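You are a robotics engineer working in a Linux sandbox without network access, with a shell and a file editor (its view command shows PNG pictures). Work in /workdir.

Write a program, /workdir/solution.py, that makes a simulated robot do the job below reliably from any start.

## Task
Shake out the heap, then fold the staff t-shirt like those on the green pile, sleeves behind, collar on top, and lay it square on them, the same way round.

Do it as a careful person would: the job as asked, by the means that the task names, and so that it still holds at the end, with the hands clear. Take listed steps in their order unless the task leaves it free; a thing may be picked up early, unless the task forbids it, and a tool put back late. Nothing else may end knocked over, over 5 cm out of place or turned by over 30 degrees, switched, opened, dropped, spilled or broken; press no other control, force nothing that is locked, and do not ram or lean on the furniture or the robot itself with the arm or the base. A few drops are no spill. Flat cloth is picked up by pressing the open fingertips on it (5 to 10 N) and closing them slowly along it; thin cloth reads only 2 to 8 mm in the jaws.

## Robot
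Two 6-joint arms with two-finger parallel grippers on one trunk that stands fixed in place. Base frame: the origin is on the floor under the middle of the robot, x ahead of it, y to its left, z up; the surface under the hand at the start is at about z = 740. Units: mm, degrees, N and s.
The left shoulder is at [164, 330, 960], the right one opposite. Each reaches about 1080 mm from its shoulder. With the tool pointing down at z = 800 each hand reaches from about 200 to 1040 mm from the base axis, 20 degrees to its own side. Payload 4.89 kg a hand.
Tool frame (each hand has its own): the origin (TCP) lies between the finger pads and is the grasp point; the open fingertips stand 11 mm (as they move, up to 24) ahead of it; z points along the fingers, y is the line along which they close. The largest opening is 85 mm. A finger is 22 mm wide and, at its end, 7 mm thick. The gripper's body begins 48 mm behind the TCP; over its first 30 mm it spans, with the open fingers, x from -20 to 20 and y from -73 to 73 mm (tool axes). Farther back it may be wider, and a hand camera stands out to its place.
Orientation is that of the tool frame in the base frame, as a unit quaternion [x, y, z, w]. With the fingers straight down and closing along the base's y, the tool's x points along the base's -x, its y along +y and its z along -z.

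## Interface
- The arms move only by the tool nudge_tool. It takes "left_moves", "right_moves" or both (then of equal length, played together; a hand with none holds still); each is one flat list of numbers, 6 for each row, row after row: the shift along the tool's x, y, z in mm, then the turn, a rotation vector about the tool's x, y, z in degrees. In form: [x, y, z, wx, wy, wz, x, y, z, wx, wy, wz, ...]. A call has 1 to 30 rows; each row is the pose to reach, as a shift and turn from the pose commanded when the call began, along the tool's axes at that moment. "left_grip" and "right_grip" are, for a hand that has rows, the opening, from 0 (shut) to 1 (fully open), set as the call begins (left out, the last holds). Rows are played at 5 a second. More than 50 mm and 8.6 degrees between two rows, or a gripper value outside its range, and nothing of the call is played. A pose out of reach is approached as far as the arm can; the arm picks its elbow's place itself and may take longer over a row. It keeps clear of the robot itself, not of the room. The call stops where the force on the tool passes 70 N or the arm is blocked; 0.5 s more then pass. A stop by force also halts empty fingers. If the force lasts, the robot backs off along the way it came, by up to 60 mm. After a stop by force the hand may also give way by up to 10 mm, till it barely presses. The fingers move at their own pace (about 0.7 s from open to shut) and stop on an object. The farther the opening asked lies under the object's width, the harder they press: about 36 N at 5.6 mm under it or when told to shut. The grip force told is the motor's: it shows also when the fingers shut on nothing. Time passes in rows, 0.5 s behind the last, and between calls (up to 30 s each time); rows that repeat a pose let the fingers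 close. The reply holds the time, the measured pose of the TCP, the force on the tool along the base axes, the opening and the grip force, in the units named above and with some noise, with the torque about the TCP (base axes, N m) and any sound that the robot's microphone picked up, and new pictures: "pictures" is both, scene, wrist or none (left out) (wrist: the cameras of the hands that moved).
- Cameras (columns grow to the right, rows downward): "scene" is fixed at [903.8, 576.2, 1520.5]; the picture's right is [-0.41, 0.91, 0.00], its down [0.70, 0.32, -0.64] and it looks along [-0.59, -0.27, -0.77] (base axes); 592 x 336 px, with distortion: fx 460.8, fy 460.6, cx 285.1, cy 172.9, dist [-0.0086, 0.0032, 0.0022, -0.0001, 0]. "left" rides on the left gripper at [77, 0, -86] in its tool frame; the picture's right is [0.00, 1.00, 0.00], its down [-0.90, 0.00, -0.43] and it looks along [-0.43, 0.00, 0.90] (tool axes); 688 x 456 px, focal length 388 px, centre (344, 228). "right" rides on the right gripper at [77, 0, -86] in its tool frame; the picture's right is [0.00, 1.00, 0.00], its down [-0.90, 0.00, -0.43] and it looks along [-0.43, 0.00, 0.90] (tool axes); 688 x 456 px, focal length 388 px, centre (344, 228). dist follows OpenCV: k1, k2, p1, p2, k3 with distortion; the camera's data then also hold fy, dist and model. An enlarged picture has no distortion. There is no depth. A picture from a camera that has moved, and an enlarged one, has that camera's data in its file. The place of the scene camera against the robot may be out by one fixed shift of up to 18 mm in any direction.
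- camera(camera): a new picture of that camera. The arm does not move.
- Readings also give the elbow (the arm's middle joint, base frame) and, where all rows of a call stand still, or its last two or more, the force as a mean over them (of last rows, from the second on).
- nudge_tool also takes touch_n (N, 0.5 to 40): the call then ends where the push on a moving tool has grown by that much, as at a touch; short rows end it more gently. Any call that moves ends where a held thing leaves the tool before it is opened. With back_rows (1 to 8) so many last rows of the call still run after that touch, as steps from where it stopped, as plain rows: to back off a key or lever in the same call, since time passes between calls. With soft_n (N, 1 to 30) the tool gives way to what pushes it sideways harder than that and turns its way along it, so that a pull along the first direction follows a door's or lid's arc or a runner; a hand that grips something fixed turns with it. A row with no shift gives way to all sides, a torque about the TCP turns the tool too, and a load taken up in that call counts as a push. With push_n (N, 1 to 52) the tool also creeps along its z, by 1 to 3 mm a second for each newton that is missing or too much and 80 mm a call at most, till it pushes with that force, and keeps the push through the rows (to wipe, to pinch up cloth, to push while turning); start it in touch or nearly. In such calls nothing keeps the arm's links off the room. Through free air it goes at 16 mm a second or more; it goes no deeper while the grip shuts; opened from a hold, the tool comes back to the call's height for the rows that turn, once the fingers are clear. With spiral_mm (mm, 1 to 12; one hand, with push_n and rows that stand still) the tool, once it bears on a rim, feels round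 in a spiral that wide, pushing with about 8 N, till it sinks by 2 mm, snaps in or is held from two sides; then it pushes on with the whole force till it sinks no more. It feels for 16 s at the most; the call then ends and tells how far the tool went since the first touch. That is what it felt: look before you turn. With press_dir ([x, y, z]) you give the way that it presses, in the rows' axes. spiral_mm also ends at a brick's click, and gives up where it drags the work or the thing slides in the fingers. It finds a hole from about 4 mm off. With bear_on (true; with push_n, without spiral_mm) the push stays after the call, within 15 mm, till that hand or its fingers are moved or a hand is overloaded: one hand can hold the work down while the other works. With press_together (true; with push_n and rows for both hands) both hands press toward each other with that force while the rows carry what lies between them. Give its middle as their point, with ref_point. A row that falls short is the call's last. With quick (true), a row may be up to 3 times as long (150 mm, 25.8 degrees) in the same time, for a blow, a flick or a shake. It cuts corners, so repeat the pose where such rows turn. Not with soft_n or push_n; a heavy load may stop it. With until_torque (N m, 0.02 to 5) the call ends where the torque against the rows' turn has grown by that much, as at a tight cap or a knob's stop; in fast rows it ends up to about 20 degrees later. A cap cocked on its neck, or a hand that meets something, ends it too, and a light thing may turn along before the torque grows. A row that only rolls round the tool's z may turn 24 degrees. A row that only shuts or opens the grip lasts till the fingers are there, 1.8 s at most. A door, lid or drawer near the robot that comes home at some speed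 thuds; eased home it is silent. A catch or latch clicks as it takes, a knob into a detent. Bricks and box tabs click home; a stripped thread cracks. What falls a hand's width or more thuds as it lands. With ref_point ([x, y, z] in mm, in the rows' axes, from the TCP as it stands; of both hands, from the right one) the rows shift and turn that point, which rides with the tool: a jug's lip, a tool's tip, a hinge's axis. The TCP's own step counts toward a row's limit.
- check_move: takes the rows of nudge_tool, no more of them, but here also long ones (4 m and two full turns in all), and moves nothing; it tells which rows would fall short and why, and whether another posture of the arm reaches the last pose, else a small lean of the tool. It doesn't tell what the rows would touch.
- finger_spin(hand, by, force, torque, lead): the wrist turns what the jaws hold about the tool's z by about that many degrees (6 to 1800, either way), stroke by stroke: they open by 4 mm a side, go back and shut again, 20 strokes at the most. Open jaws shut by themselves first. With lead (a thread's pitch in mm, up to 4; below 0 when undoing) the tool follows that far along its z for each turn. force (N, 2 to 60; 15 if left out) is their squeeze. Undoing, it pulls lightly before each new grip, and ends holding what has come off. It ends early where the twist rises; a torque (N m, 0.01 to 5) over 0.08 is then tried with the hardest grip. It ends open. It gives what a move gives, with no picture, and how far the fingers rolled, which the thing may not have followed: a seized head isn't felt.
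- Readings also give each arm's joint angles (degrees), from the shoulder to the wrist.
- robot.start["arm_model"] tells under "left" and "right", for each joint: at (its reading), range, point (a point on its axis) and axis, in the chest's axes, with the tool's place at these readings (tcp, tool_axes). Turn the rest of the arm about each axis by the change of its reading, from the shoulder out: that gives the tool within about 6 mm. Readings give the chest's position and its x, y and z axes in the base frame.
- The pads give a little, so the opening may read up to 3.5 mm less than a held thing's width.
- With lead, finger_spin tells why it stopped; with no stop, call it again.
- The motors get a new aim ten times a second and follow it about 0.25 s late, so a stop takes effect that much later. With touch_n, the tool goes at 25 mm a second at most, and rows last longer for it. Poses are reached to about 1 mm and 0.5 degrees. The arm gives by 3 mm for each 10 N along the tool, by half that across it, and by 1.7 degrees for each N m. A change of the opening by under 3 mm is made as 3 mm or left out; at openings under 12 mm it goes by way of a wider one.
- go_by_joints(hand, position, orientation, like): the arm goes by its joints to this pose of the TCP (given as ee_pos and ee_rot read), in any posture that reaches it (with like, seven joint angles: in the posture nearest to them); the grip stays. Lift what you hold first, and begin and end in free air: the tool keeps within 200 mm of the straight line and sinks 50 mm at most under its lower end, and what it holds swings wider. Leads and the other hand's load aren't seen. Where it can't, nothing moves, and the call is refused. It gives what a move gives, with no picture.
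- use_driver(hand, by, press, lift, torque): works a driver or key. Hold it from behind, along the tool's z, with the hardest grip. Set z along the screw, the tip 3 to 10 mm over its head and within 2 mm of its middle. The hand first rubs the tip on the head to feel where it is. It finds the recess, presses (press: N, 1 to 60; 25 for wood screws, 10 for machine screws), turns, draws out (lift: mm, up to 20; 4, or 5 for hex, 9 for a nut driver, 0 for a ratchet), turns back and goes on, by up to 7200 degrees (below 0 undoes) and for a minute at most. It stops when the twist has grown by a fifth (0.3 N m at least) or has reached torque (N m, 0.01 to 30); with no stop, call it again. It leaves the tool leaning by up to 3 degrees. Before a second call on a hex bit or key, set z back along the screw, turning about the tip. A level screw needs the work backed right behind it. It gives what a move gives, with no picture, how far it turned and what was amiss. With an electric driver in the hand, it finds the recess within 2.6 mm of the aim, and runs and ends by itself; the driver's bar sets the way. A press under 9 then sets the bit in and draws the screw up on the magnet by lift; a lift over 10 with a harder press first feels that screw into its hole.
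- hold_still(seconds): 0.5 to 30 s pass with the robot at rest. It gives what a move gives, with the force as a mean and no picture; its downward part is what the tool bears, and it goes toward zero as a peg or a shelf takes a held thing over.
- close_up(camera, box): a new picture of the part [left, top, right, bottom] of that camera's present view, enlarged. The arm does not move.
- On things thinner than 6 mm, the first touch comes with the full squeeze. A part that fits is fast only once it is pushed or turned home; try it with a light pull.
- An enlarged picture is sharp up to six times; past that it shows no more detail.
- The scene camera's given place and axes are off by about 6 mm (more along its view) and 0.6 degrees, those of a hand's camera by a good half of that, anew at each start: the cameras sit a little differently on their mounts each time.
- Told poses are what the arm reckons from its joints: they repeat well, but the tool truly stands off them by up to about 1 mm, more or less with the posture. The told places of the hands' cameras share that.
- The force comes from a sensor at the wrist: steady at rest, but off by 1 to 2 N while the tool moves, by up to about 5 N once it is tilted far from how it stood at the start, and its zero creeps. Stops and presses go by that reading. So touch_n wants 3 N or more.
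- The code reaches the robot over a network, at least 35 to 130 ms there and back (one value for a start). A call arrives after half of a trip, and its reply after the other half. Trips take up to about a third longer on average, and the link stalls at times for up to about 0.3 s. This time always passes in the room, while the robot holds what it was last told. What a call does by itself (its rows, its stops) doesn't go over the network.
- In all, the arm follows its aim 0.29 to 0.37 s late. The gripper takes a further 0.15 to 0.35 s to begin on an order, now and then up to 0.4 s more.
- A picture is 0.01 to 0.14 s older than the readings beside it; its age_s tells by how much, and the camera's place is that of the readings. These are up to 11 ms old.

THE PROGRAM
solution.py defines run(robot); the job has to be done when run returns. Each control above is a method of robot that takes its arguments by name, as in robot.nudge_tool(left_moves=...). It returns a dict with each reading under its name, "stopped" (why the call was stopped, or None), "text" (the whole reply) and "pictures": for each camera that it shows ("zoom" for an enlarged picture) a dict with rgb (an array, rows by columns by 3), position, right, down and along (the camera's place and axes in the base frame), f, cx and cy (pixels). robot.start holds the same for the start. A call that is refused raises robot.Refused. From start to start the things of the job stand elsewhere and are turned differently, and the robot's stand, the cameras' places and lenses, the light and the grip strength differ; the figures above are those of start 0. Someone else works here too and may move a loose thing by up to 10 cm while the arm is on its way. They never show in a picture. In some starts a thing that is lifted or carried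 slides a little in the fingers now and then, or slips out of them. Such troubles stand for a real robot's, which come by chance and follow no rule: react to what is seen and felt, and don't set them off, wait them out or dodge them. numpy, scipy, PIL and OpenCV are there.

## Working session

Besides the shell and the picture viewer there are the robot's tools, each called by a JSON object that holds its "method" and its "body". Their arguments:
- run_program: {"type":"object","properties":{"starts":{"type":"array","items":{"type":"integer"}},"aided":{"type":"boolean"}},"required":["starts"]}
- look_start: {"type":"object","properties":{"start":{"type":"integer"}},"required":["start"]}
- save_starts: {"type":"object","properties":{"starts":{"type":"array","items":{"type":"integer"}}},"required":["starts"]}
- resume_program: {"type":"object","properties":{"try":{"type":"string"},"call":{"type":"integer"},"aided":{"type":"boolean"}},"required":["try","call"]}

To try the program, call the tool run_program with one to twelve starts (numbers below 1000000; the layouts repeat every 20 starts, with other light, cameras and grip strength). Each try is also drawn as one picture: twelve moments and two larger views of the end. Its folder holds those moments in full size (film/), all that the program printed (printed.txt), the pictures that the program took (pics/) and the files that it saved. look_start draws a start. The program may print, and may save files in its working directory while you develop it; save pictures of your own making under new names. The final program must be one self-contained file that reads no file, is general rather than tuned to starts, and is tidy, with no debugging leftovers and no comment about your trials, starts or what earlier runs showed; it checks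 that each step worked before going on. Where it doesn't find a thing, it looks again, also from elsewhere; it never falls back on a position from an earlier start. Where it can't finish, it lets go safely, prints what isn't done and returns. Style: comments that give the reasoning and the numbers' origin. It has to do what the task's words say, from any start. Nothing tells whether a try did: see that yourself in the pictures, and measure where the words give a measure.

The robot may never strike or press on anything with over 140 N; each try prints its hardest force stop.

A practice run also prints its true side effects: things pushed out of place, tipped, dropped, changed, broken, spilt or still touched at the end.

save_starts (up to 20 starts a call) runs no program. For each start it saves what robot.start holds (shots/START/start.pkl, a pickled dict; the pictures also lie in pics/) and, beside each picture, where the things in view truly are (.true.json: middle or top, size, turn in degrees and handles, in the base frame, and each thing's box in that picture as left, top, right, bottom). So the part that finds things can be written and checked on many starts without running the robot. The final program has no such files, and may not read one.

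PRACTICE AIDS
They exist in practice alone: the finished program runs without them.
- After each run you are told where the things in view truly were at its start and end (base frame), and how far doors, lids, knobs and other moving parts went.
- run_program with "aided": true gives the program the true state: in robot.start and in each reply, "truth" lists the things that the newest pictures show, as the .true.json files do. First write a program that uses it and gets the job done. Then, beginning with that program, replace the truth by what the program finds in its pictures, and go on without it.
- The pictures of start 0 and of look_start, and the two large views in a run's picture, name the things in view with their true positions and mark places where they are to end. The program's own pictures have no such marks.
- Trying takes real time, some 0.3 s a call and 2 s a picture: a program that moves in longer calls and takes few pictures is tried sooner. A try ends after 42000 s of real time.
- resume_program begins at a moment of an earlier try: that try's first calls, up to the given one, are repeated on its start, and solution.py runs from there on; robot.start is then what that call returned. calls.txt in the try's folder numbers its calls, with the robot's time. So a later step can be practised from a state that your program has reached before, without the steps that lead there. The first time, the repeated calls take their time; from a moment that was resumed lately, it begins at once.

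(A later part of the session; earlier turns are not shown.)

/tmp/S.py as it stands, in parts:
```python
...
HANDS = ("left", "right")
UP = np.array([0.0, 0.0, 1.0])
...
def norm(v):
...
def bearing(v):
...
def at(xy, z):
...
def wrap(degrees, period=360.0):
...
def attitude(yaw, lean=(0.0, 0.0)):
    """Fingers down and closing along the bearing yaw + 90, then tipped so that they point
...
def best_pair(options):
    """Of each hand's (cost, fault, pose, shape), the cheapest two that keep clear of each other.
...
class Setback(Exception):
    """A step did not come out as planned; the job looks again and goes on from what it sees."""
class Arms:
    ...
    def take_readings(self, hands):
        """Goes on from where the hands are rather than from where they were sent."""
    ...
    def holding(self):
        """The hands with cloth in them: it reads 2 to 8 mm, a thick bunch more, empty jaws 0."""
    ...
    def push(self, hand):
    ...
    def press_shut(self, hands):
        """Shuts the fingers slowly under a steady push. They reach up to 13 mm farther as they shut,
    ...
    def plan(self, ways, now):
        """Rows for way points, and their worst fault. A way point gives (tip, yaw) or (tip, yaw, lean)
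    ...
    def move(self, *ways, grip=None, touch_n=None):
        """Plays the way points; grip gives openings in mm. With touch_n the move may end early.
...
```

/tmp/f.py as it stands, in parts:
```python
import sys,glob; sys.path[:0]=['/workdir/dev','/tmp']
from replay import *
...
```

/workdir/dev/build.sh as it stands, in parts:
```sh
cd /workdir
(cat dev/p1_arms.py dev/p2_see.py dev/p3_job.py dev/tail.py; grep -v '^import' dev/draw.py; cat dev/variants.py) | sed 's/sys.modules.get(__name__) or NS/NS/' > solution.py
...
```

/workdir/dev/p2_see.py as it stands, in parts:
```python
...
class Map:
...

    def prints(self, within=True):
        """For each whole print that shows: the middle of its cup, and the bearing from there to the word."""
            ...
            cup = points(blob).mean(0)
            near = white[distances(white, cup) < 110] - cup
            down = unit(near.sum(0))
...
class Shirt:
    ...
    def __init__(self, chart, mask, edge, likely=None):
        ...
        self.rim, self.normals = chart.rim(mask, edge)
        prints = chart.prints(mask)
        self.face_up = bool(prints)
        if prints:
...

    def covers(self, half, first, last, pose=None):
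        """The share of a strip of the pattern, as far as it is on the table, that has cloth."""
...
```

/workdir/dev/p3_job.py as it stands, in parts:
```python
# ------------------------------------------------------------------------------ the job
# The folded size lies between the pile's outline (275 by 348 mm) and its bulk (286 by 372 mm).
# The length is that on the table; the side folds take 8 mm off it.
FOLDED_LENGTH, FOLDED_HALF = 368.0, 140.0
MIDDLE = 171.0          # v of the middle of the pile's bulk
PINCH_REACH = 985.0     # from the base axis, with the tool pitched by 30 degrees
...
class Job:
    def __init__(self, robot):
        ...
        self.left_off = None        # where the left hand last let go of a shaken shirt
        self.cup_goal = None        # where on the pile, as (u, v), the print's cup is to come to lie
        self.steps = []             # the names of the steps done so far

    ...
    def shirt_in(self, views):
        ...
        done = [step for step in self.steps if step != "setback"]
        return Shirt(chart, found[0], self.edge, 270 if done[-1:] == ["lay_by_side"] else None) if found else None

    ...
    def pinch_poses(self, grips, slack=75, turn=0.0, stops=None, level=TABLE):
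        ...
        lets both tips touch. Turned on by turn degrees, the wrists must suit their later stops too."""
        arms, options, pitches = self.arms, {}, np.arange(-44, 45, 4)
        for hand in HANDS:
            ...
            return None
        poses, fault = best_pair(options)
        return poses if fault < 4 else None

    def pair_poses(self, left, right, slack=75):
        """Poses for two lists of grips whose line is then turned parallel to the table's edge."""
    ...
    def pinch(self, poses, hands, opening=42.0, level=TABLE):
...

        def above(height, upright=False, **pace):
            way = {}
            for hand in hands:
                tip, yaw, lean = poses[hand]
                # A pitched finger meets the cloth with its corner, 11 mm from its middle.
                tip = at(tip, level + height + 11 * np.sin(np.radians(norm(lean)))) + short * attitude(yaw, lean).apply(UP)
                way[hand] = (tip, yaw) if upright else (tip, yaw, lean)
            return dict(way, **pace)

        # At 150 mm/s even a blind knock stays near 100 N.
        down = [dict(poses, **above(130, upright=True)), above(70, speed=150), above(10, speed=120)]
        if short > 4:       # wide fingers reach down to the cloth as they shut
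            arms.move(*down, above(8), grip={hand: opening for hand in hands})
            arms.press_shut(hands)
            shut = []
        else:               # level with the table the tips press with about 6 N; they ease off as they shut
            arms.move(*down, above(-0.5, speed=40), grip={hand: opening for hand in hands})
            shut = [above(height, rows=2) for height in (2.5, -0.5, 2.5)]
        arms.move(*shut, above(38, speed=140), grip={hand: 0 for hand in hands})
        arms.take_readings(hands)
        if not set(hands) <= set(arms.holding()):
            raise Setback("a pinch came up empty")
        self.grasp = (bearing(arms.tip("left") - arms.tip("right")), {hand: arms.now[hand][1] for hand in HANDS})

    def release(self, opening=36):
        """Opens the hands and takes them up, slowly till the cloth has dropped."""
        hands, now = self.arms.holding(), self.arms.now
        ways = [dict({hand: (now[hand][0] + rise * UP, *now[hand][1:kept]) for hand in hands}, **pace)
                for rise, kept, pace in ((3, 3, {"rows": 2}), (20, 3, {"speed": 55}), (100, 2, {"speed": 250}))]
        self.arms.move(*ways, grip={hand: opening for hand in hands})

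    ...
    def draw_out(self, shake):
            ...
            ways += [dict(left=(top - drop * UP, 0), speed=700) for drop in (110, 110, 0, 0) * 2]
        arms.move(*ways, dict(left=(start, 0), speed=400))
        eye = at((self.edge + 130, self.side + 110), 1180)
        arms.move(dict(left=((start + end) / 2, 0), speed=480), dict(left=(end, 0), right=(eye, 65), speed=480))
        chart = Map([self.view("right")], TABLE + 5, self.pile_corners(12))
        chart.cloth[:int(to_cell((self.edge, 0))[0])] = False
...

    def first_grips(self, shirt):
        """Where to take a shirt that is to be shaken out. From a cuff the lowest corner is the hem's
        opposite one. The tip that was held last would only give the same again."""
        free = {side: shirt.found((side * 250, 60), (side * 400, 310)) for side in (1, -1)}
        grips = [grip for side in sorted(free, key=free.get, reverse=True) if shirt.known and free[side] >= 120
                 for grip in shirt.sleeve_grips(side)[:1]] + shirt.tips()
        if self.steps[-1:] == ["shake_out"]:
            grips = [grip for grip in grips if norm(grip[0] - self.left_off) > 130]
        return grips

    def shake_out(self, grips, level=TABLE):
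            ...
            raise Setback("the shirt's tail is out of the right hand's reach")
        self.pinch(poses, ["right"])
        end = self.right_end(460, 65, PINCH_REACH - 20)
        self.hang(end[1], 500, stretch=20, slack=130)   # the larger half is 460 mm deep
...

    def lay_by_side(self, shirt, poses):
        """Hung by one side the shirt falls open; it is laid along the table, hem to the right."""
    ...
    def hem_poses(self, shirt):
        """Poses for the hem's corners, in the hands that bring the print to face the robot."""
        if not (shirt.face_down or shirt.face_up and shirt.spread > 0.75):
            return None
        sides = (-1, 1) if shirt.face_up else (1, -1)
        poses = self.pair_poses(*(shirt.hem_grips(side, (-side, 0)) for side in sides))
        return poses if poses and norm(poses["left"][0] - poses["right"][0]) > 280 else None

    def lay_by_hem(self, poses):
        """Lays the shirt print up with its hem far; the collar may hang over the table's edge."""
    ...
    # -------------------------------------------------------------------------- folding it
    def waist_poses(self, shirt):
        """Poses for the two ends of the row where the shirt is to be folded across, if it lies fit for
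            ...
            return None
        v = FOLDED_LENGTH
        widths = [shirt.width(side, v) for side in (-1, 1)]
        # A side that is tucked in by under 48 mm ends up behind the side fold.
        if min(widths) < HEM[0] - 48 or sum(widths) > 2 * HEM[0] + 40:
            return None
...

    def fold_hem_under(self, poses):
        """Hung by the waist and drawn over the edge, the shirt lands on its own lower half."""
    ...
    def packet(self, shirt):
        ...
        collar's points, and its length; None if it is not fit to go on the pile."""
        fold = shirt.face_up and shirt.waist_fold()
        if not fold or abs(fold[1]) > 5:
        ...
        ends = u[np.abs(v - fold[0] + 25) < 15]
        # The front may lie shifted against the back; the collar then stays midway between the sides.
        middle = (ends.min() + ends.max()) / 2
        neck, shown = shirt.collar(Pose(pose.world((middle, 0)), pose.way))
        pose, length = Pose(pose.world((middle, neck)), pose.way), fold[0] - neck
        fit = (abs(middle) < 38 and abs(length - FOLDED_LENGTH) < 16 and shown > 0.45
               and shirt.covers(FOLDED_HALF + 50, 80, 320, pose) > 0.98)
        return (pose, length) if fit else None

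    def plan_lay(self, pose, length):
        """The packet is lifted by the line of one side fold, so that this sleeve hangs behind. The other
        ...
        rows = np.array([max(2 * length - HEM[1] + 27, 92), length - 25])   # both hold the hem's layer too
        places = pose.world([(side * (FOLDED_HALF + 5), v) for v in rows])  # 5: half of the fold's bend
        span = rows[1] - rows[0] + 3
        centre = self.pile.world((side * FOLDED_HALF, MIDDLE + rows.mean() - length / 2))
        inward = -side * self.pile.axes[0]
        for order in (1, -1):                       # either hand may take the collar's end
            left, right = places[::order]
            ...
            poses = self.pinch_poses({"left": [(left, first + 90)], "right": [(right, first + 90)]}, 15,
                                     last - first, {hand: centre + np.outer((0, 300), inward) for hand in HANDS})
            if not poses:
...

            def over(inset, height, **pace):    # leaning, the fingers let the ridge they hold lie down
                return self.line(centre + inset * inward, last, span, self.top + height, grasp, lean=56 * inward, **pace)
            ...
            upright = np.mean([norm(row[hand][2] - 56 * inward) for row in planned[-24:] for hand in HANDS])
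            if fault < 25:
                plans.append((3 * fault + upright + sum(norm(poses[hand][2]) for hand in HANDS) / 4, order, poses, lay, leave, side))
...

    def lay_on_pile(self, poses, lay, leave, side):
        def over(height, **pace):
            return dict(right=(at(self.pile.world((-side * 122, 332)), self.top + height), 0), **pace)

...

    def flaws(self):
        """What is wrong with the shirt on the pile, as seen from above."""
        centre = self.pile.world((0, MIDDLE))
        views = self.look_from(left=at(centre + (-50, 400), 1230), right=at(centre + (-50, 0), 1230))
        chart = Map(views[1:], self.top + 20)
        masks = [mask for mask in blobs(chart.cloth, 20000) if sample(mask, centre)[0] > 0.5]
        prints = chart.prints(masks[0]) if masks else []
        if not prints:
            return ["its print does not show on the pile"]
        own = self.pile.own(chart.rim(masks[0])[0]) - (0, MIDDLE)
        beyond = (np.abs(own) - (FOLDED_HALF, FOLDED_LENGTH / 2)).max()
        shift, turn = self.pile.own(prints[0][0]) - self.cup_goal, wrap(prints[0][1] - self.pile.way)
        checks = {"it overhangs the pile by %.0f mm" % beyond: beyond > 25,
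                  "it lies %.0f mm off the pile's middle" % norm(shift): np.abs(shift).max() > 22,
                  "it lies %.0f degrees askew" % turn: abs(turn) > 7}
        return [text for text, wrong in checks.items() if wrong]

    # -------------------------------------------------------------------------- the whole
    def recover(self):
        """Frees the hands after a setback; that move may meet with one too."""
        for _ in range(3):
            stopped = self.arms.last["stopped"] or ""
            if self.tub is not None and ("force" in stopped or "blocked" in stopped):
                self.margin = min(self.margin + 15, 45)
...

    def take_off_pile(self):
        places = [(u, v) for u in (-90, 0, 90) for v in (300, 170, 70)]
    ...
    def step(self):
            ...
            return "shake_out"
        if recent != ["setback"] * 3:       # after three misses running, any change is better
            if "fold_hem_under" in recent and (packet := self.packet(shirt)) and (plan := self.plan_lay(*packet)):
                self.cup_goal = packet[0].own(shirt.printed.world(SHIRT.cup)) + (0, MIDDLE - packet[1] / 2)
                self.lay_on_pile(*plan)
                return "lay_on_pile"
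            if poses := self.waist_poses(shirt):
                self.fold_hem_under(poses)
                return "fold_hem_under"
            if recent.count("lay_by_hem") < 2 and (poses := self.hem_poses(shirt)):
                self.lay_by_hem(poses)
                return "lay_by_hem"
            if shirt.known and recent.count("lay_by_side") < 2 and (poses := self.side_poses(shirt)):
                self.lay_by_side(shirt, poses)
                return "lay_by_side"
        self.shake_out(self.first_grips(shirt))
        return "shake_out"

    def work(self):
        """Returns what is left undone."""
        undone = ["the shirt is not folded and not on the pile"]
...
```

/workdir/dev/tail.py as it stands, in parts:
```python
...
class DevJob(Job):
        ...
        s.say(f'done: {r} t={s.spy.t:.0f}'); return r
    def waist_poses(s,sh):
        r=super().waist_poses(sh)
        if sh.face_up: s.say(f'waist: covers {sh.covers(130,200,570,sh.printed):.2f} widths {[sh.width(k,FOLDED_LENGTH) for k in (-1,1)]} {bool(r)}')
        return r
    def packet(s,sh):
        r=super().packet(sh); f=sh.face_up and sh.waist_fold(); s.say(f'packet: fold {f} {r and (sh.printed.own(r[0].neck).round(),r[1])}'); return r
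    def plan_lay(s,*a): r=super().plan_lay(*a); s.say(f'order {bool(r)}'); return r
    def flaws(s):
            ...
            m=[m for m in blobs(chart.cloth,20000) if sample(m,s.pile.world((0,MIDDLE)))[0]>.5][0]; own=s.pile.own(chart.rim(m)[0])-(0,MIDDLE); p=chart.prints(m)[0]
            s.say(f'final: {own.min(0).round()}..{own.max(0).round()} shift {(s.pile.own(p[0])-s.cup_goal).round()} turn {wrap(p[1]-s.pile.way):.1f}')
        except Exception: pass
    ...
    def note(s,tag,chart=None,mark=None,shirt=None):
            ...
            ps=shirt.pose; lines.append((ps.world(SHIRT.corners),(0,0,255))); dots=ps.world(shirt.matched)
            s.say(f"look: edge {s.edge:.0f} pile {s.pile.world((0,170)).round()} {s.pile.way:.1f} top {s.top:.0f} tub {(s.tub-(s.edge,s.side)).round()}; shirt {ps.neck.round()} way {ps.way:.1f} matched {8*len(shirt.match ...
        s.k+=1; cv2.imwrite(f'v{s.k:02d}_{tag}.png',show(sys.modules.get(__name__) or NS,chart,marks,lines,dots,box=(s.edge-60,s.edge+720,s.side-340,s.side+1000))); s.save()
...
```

View /tmp/m.png

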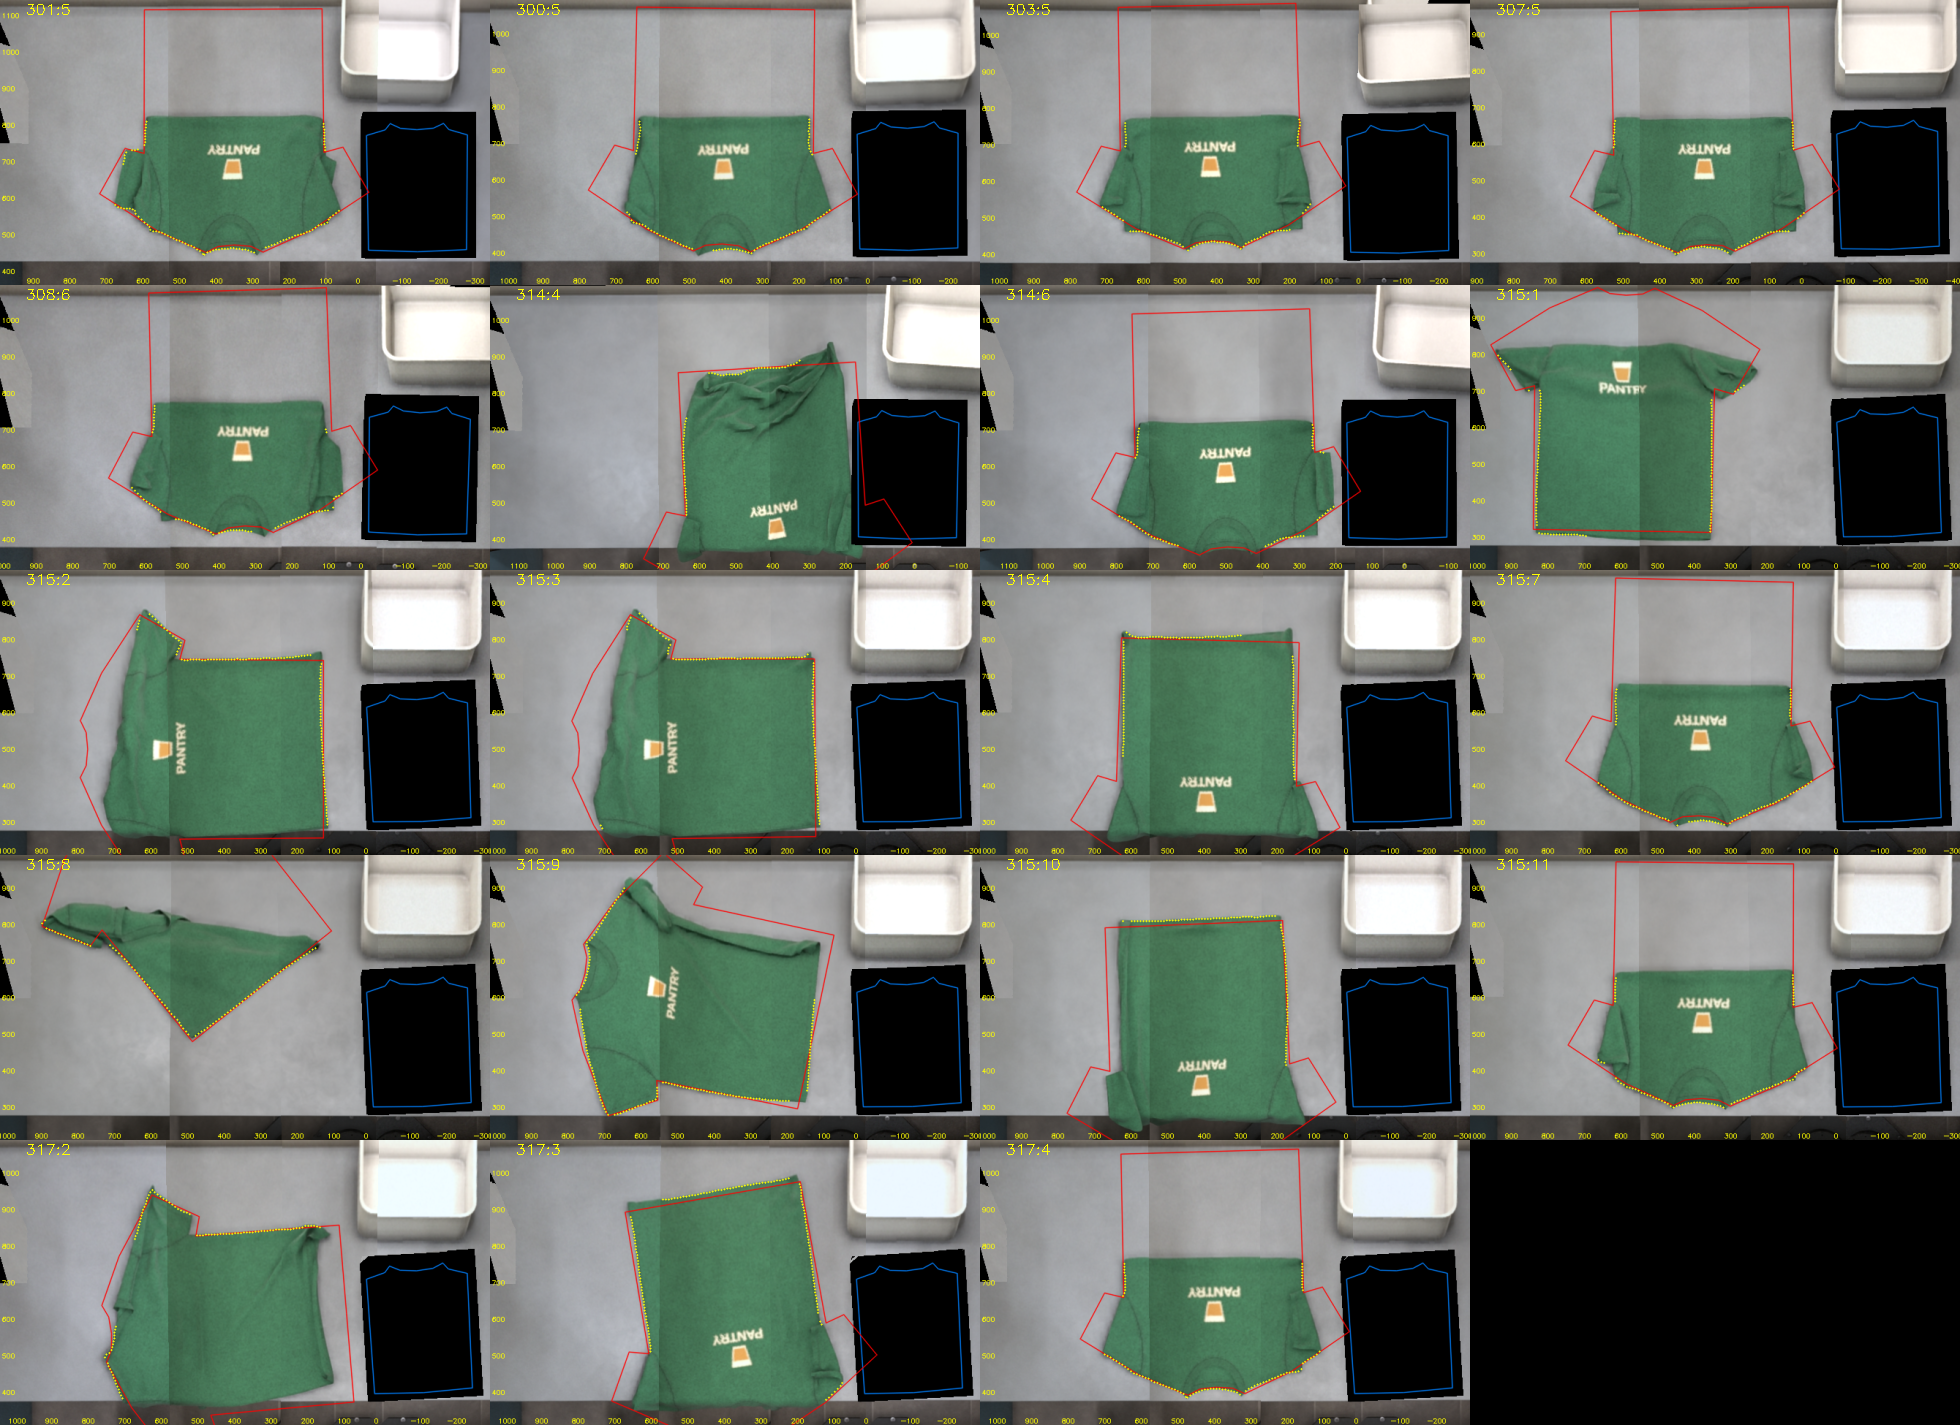

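```bash
cd /workdir; grep -h "FAULT" runs/02[24]_start*/log.txt | sed 's/^ *//' | sort | uniq -c | sort -rn | head -20; for f in p1_arms p2_see p3_job; do cp dev/$f.py dev/${f}_b3.py; done; cp dev/tail.py dev/tail_b3.py; python - <<'EOF'
import re
def rep(a,b,n=1):
    global s
    assert s.count(a)==n,(a,s.count(a))
    s=s.replace(a,b)
def between(a,b,new):
    global s
    i=s.index(a); j=s.index(b,i); s=s[:i]+new+s[j:]
p='/workdir/dev/p2_see.py'; s=open(p).read()
between('    def prints(self','            near = white[','''    def prints(self, within=True, edge=0.0):
        """For each whole print that shows: the middle of its cup, and the bearing from there to the word."""
        found, white = [], points(self.cloth & within & ~self.orange & (greenness(self.rgb) < 0.06))
        cups = [points(blob).mean(0) for blob in blobs(self.orange & within, 350)]     # the orange has 900 square mm
        if not cups and len(white) > 150 and np.median(white[:, 0]) < edge + 70:
            cups = [np.median(white, axis=0) - (45, 0)]     # the cup hangs over the table's edge
        for cup in cups:
''')
between('        prints = chart.prints(mask)\n','    def covers(self','''        prints = chart.prints(mask, edge)
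        self.printed = SHIRT.from_print(*prints[0]) if prints else None     # the pose by the print alone
        if prints:
            chest = self.printed.own(self.rim)[:, 1] < 500      # the cloth shears, so far parts mislead
            self.pose = SHIRT.refine(self.printed, self.rim[chest], self.normals[chest], prints[0][0])
        else:
            self.pose = SHIRT.search(self.rim, self.normals, likely)
        self.matched = SHIRT.matched(self.pose, self.rim, self.normals)
        self.spread = self.covers(230, 70, 630)
        # Heaps and bunches match up to 570 mm of the outline by chance, a half-open shirt 900 mm.
        spill = min(8 * (SHIRT.compare(self.pose, self.rim, self.normals, 12)[0] > 30).sum(), 100)
        as_laid = likely is not None and abs(wrap(self.pose.way - likely)) < 30 and self.spread > 0.85
        self.known = self.spread > 0.42 and 8 * len(self.matched) - spill > (300 if prints or as_laid else 620)
        self.face = self.upper_face() if self.known and self.spread > 0.75 else None

    def upper_face(self):
        """"front", "back", or None where a fold across the chest could hide the print."""
        places = self.pose.world(list(itertools.product(range(-70, 71, 4), range(190, 300, 4))))
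        ink = sample(self.mask & (greenness(self.chart.rgb) < 0.06), places).mean()     # 0.25 on the whole print
        if self.printed or ink > 0.04:
            return "front"
        plain = (self.chart.orange & self.mask).sum() < 25
        return "back" if plain and self.spread > 0.8 and self.covers(100, 130, 300) > 0.95 else None

''')
rep('''        """"front", "back", or None where a fold across the chest could hide the print."""''','''        """Which face lies up; None where a fold across the chest could hide the print."""''')
open(p,'w').write(s)

p='/workdir/dev/p3_job.py'; s=open(p).read()
between('# The folded size lies','MIDDLE = ','''# The pile's shirts are 286 mm wide at the shoulders, 272 lower down, and about 365 long.
FOLDED_LENGTH, FOLDED_HALF = 366.0, 141.0
''')
rep("        self.cup_goal = None        # where on the pile, as (u, v), the print's cup is to come to lie\n","")
rep("np.arange(-44, 45, 4)","np.arange(-52, 53, 4)")
rep('''        poses, fault = best_pair(options)
        return poses if fault < 4 else None
''','''        poses, fault = best_pair(options)
        approach = [dict(poses, **{hand: (poses[hand][0] + 130 * UP, poses[hand][1]) for hand in grips}), poses]
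        return poses if fault < 4 and arms.plan(approach, arms.now)[1] < 18 else None
''')
between('        def above(height, upright','        self.grasp = (bearing(','''        def above(height, upright=False, **pace):
            way = {}
            for hand in hands:
                tip, yaw, lean = poses[hand]
                # A pitched finger meets the cloth with its corner, 11 mm from its middle.
                z = level + height - deeper[hand] + 11 * np.sin(np.radians(norm(lean)))
                tip = at(tip, z) + short * attitude(yaw, lean).apply(UP)
                way[hand] = (tip, yaw) if upright else (tip, yaw, lean)
            return dict(way, **pace)

        deeper = {hand: 0.0 for hand in hands}
        down = [dict(poses, **above(130, upright=True)), above(70, speed=150)]  # at 150 mm/s a knock stays near 100 N
        for _ in range(2):      # a hand that comes up empty tries again at once
            down, shut = down + [above(10, speed=120)], []
            if short > 4:       # wide fingers reach down to the cloth as they shut
                arms.move(*down, above(8), grip={hand: opening for hand in hands})
                arms.press_shut(hands)
            else:               # level with the table the tips press with about 6 N; they ease off as they shut
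                arms.move(*down, above(-0.5, speed=40), grip={hand: opening for hand in hands})
                for hand in hands:      # under 5 N they slide on the cloth; the arm gives 0.3 mm a newton
                    deeper[hand] += np.clip(0.3 * (6.5 - arms.push(hand)), 0, 1.3)
                shut = [above(height, rows=2) for height in (2.5, -0.5, 2.5)]
            arms.move(*shut, above(38, speed=140), grip={hand: 0 for hand in hands})
            arms.take_readings(hands)
            if not (hands := [hand for hand in hands if hand not in arms.holding()]):
                break
            down = [above(30, rows=3)]
        else:
            raise Setback("a pinch came up empty")
''')
rep('''        arms.move(*ways, dict(left=(start, 0), speed=400))
        eye = at((self.edge + 130, self.side + 110), 1180)
        arms.move(dict(left=((start + end) / 2, 0), speed=480), dict(left=(end, 0), right=(eye, 65), speed=480))
''','''        arms.move(*ways, dict(left=(start, 0), speed=250), dict(left=(start, 0), rows=3))
        # The swing has died down and the hand leads before it sinks; else the shirt lands on its own tail.
        lead, eye = start + (end - start) * (0.16, 0.16, 0.09), at((self.edge + 130, self.side + 110), 1180)
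        arms.move(dict(left=(lead, 0), speed=260), dict(left=((lead + end) / 2, 0), speed=420),
                  dict(left=(end, 0), right=(eye, 65), speed=480))
''')
between('    def first_grips(self','        if self.steps[-1:] == ["shake_out"]','''    def first_grips(self, shirt):
        """Where to take a shirt that is to be shaken out: by a sleeve if possible, for then the lowest
        corner is the hem's opposite one. The tip that was held last would only give the same again."""
        grips = shirt.tips()
        if shirt.known:
            free = {side: shirt.found((side * 250, 60), (side * 400, 310)) for side in (1, -1)}
            cuffs = [grip for side in sorted(free, key=free.get, reverse=True) if free[side] >= 120
                     for grip in shirt.sleeve_grips(side)[:1]]
            grips = cuffs + sorted(grips, key=lambda grip: shirt.pose.own(grip[0])[1] > 330)
''')
between('''        self.pinch(poses, ["right"])
        end = self.right_end(460''','    def lay_by_side(self','''        self.lay_by_diagonal(poses, ["right"])

    def diagonal_poses(self, shirt):
        """Poses for a sleeve in the left hand and the hem's opposite corner in the right."""
        choices = (self.pair_poses(shirt.sleeve_grips(side), shirt.hem_grips(-side, (0, -1))) for side in (1, -1))
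        return next(filter(None, choices), None)

    def lay_by_diagonal(self, poses, hands):
        """Lays the shirt folded along its diagonal, which leaves one sleeve and one side lying free."""
        self.pinch(poses, hands)
        end = self.right_end(460, 65, PINCH_REACH - 30)
        self.hang(end[1], 500, stretch=20, slack=130)   # the larger half is 460 mm deep
        # The line is slanted so that the free sleeve, under its middle, comes onto the table.
        self.drag(end, 90 - np.degrees((min(self.edge + 540, 980) - end[0]) / 750), 30)
        self.left_off = self.arms.tip("left")[:2]

    def side_poses(self, shirt):
        """Poses for a sleeve in the left hand and the hem corner under it in the right. A side lies
        free if it follows the pattern, or if its corner lies outside that, where no fold would."""
        for side in sorted((1, -1), key=lambda side: -shirt.found((side * 200, 0), (side * 400, 700))):
            hem = shirt.hem_grips(side, (0, -1))
            if hem and (shirt.found((side * 200, 280), (side * 290, 660)) >= 120
                        or (shirt.pose.own(hem[0][0]) * (side, 1) > (215, 500)).all()):
                if poses := self.pair_poses(shirt.sleeve_grips(side), hem):
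                    return poses
        return None

''')
rep('''        if not (shirt.face_down or shirt.face_up and shirt.spread > 0.75):
            return None
        sides = (-1, 1) if shirt.face_up else (1, -1)
''','''        sides = (-1, 1) if shirt.face == "front" else (1, -1)
''')
between('    def waist_poses(self','        v = FOLDED_LENGTH\n','''    def waist_poses(self, shirt, tuck):
        """Poses for the two ends of the row where the shirt is to be folded across, if no side is tucked
        in by over tuck mm. The word runs along the knit, so it tells that row even in sheared cloth."""
        if not shirt.printed or shirt.covers(130, 200, 570, shirt.printed) < 0.98:
            return None
''')
rep('''        # A side that is tucked in by under 48 mm ends up behind the side fold.
        if min(widths) < HEM[0] - 48 or sum(widths) > 2 * HEM[0] + 40:''','''        if min(widths) < HEM[0] - tuck or sum(widths) > 2 * HEM[0] + 40:''')
rep("fold = shirt.face_up and shirt.waist_fold()","fold = shirt.printed and shirt.waist_fold()")
between("        # The front may lie shifted","        return (pose, length) if fit",'''        # The front may lie shifted against the back; the collar then stays midway between the sides.
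        # Width that is missing is tucked in on the narrower side.
        middle, tucked = (ends.min() + ends.max()) / 2, max(HEM[0] - np.ptp(ends) / 2, 0)
        middle -= np.clip(middle, -tucked, tucked)
        neck, shown = shirt.collar(Pose(pose.world((middle, 0)), pose.way))
        pose, length = Pose(pose.world((middle, neck)), pose.way), fold[0] - neck
        fit = (abs(middle) < 38 and abs(length - 2 - FOLDED_LENGTH) < 20 and shown > 0.45
               and shirt.covers(FOLDED_HALF + 30, 80, 320, pose) > 0.98)
''')
rep("places = pose.world([(side * (FOLDED_HALF + 5), v) for v in rows])  # 5: half of the fold's bend","places = pose.world([(side * FOLDED_HALF, v) for v in rows])")
rep("span = rows[1] - rows[0] + 3","span = rows[1] - rows[0] + 2")
rep('''        centre = self.pile.world((side * FOLDED_HALF, MIDDLE + rows.mean() - length / 2))
        inward = -side * self.pile.axes[0]
''','''        centre = self.pile.world((0, MIDDLE + rows.mean() - length / 2))
        outward = side * self.pile.axes[0]
''')
rep("{hand: centre + np.outer((0, 300), inward) for hand in HANDS})","{hand: centre + np.outer((140, -160), outward) for hand in HANDS})")
between("            def over(inset, height","            if fault < 25:",'''            def over(u, height, **pace):    # leaning, the fingers let the ridge they hold lie down
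                return self.line(centre + u * outward, last, span, self.top + height, grasp, lean=-56 * outward, **pace)

            # The far sleeve hangs 473 mm down. From its touch the hands go over and down, till only the
            # front is left hanging, and then back on an arc about that fold. The ridge in the fingers
            # is 45 mm high, so they stop that far short of the pile's edge.
            hang = centre + 95 * outward
            lay = [self.line(start + share * (hang - start), first + turned * (last - first), span, self.top + z, grasp)
                   for share, turned, z in ((0.1, 0.06, 260), (0.35, 0.2, 520), (0.6, 0.5, 520), (1, 0.83, 510))]
            lay += [over(95, 495), over(95, 495, rows=4), over(95, 473, speed=200), over(-176, 260, speed=250),
                    over(-176, 260, rows=2), over(-72, 193, speed=250), over(96, 45, speed=200), over(96, 15, speed=100)]
            # Once they have opened, the upper fingers stroke the ridge flat as they leave.
            leave = [over(98, 15, rows=4), over(146, 15, speed=55), over(146, 95, speed=250)]
            planned, fault = self.arms.plan(lay + leave, poses)
            upright = np.mean([norm(row[hand][2] + 56 * outward) for row in planned[-26:] for hand in HANDS])
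''')
rep("(-side * 122, 332)","(-side * 116, 332)")
between("    def flaws(self):","    # -------------------------------------------------------------------------- the whole",'''    def flaws(self):
        """What is wrong with the shirt on the pile, as seen from above. The pile may have slid, but
        wherever the shirt is not square on it, the outline of both together is too large."""
        centre = self.pile.world((0, MIDDLE))
        views = self.look_from(left=at(centre + (-50, 400), 1230), right=at(centre + (-50, 0), 1230))
        chart = Map(views[1:], self.top + 14)
        masks = [mask for mask in blobs(chart.cloth, 20000) if sample(mask, centre)[0] > 0.5]
        prints = chart.prints(masks[0]) if masks else []
        if not prints:
            return ["the shirt's print does not show on the pile"]
        rim = chart.rim(masks[0])[0]
        frames = [Pose(prints[0][0], self.pile.way + turn) for turn in range(-15, 16)]
        frame = min(frames, key=lambda frame: np.ptp(frame.own(rim), axis=0).prod())
        own = frame.own(rim)
        excess = np.ptp(own, axis=0) - (286, FOLDED_LENGTH - 4)
        shift = (own.min(0) + own.max(0)) / 2 + (0, PILE.cup[1] - MIDDLE)
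        turn = wrap(prints[0][1] - frame.way)
        checks = {"the shirt's outline is %.0f by %.0f mm off the pile's size" % tuple(excess): np.abs(excess).max() > 26,
                  "the shirt's print lies %.0f mm off its place" % norm(shift): np.abs(shift).max() > 45,
                  "the shirt is folded %.0f degrees askew" % turn: abs(turn) > 8}
        return [text for text, wrong in checks.items() if wrong]

''')
between('''        if recent != ["setback"] * 3:''','''        self.shake_out(self.first_grips(shirt))''','''        if recent != ["setback"] * 3:       # after three misses running, any change is better
            if "fold_hem_under" in recent and (packet := self.packet(shirt)) and (plan := self.plan_lay(*packet)):
                self.lay_on_pile(*plan)
                return "lay_on_pile"
            hem = shirt.face and recent.count("lay_by_hem") < 2 and self.hem_poses(shirt)
            # A tuck of up to 65 mm ends up behind the side fold; it is put up with once the hem has hung.
            if poses := self.waist_poses(shirt, 40 if hem and "lay_by_hem" not in recent else 65):
                self.fold_hem_under(poses)
                return "fold_hem_under"
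            if hem:
                self.lay_by_hem(hem)
                return "lay_by_hem"
            if shirt.known and recent.count("lay_by_side") < 2 and (poses := self.side_poses(shirt)):
                self.lay_by_side(shirt, poses)
                return "lay_by_side"
            if shirt.known and shirt.spread > 0.75 and "lay_by_diagonal" not in recent and (poses := self.diagonal_poses(shirt)):
                self.lay_by_diagonal(poses, HANDS)
                return "lay_by_diagonal"
''')
open(p,'w').write(s)

p='/workdir/dev/tail.py'; s=open(p).read()
rep('''    def waist_poses(s,sh):
        r=super().waist_poses(sh)
        if sh.face_up:''','''    def waist_poses(s,sh,tuck):
        r=super().waist_poses(sh,tuck)
        if sh.printed:''')
rep("[sh.width(k,FOLDED_LENGTH) for","[int(sh.width(k,FOLDED_LENGTH)) for")
rep("f=sh.face_up and","f=sh.printed and")
rep("(s.pile.own(p[0])-s.cup_goal)","(s.pile.own(p[0])-PILE.cup)")
rep("spill {shirt.spill:.0f} ","")
rep("up {shirt.face_up} down {shirt.face_down}","print {bool(shirt.printed)} face {shirt.face}")
open(p,'w').write(s)
EOF
sh dev/build.sh; cat > /tmp/dec.py <<'EOF'
import sys,glob,time; sys.path[:0]=['/workdir/dev','/tmp']
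from replay import *
def short(r): return r.replace('lay_','').replace('by_','').replace('fold_hem_under','waist').replace('shake_out','shake')
for d in sorted(glob.glob('/workdir/runs/%s_start*'%sys.argv[1])):
    log,states=load(d)
    looks=[s for s in states if s['tag']=='look']; out=[]
    for k,st in enumerate(looks):
        j,sh,es=look(d,k,4)
        if sh is None: out.append('none'); continue
        if 'survey' not in j.steps: j.steps=['survey']+j.steps
        j.look=lambda:(sh,True)
        for name in ('lay_on_pile','fold_hem_under','lay_by_hem','lay_by_side','shake_out','take_off_pile','lay_by_diagonal'): setattr(j,name,lambda *a:None)
        if j.steps[-1]=='lay_on_pile': j.steps.pop()
        t=time.time(); r=short(j.step()); was=short(looks[k+1]['steps'][len(st['steps'])]) if k+1<len(looks) and len(looks[k+1]['steps'])>len(st['steps']) else '?'
        out.append(f'{k}:'+r+(f'[was {was}]' if was!=r else '')+('(%.1fs)'%(time.time()-t) if time.time()-t>1.5 else ''))
    print(d[-3:],*out,flush=True)
EOF
python /tmp/dec.py 024 > /tmp/d1.txt 2>&1 & python /tmp/dec.py 022 > /tmp/d2.txt 2>&1; wait; cat /tmp/d1.txt /tmp/d2.txt
```

```text
      3 FAULT 25 in lay_by_side/pinch {'gap': 32}
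      1 FAULT 9 in fold_hem_under/pinch {'gap': 9}
      1 FAULT 8 in lay_by_side/pinch {'rreach': 8}
      1 FAULT 7 in lay_by_side/pinch {'rreach': 7}
      1 FAULT 6 in survey/feel_pile {'rpile9': 6}
      1 FAULT 25 in calibrate/look_from {'rwall2': 25}
      1 FAULT 23 in calibrate/look_from {'rwall2': 23}
      1 FAULT 17 in lay_by_side/pinch {'gap': 20}
      1 FAULT 14 in lay_by_side/pinch {'gap': 14}
      1 FAULT 13 in lay_by_hem/drag {'rtub7': 13}
      1 FAULT 11 in fold_hem_under/pinch {'gap': 11}
      1 FAULT 11 in drag/release {'rtub7': 12}
      1 FAULT 10 in lay_by_side/pinch {'gap': 10}
300 0:shake 1:shake 2:side 3:hem 4:waist 5:on_pile[was ?]
301 0:shake[was setback] 1:shake 2:side 3:hem 4:waist 5:on_pile[was ?]
303 0:shake 1:side 2:hem[was setback] 3:hem 4:waist 5:on_pile[was ?]
306 0:shake 1:side 2:hem[was shake] 3:side 4:hem 5:waist[was shake] 6:shake 7:side 8:hem 9:waist 10:on_pile[was ?]
307 0:shake 1:shake 2:side 3:hem 4:waist 5:on_pile[was ?]
308 0:shake 1:shake 2:side[was setback] 3:side 4:hem 5:waist 6:on_pile[was ?]
310 0:shake 1:shake 2:diagonal[was hem] 3:shake 4:shake 5:side[was setback] 6:side[was setback] 7:side[was setback] 8:shake 9:shake 10:shake[was setback] 11:shake[was ?]
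313 0:shake 1:side 2:hem 3:waist[was shake] 4:shake 5:shake 6:shake 7:shake 8:shake[was setback] 9:shake[was ?]
314 0:shake[was setback] 1:shake 2:side 3:hem 4:waist[was setback] 5:waist 6:on_pile[was ?]
315 0:shake 1:side 2:hem[was setback] 3:hem 4:waist[was setback] 5:waist[was setback] 6:waist 7:on_pile[was shake] 8:side 9:hem 10:waist 11:on_pile[was ?]
317 0:shake 1:side 2:hem 3:waist 4:on_pile[was ?]
319 0:shake 1:side[was shake] 2:shake 3:side 4:hem 5:waist[was setback] 6:waist 7:on_pile[was ?]
202 0:shake[was setback] 1:shake 2:side 3:hem[was setback] 4:side 5:hem 6:waist 7:shake 8:shake[was setback] 9:shake[was ?]
204 0:shake 1:side 2:hem 3:waist 4:on_pile[was ?]
205 0:shake 1:side 2:waist 3:on_pile 4:shake 5:shake[was ?]
206 0:shake[was setback] 1:shake 2:side[was setback] 3:side 4:shake 5:shake 6:shake[was ?]
207 0:shake 1:side 2:hem 3:waist[was setback] 4:waist 5:shake 6:side 7:waist[was ?]
209 0:shake 1:shake 2:shake[was setback] 3:shake[was setback] 4:shake[was setback] 5:shake 6:side 7:hem[was ?]
211 0:shake 1:side 2:hem 3:waist[was setback] 4:waist 5:on_pile[was shake] 6:shake 7:shake[was ?]
212 0:shake 1:side[was setback] 2:side[was setback] 3:side 4:hem 5:waist 6:on_pile[was ?]
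213 0:shake 1:shake 2:side 3:hem[was side] 4:hem[was shake] 5:shake[was setback] 6:shake[was ?]
214 0:shake[was setback] 1:shake 2:side 3:hem 4:waist 5:on_pile[was setback] 6:on_pile[was setback] 7:on_pile[was setback] 8:shake[was setback] 9:shake 10:shake[was ?]
216 0:shake 1:side 2:hem[was setback] 3:hem[was setback] 4:hem[was setback] 5:shake 6:shake[was setback] 7:shake[was setback] 8:shake[was ?]
218 0:shake 1:side 2:hem[was setback] 3:hem 4:waist 5:on_pile[was shake] 6:shake 7:side[was setback] 8:side 9:hem[was ?]
```

```bash
cd /workdir; ls; ls dev; wc -l dev/p1_arms.py dev/p2_see.py dev/p3_job.py solution.py; ls runs | tail -15
```

```text
dev
pics
runs
shots
solution.py
start0
__pycache__
build.sh
choose.py
core.py
draw.py
exp.py
fake.py
fk.sh
geo.py
lib0.py
lock_t1_0
lock_t1_1
mont.py
p1_arms.py
p1_arms_b1.py
p1_arms_b2.py
p1_arms_b3.py
p2_see.py
p2_see_b1.py
p2_see_b2.py
p2_see_b3.py
p3_job.py
p3_job_b1.py
p3_job_b2.py
p3_job_b3.py
p3_job_lay1.py
p3_job_pre3.py
pinches.py
queue.txt
replay.py
sheet.py
st119.pkl
tail.py
tail_b2.py
tail_b3.py
variants.py
world.py
x.py
xbuild.sh
xcheck.py
xhead.py
   242 dev/p1_arms.py
   356 dev/p2_see.py
   591 dev/p3_job.py
  1307 solution.py
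  2496 total
022_start216
022_start218
023_start119
024_start300
024_start301
024_start303
024_start306
024_start307
024_start308
024_start310
024_start313
024_start314
024_start315
024_start317
024_start319
```

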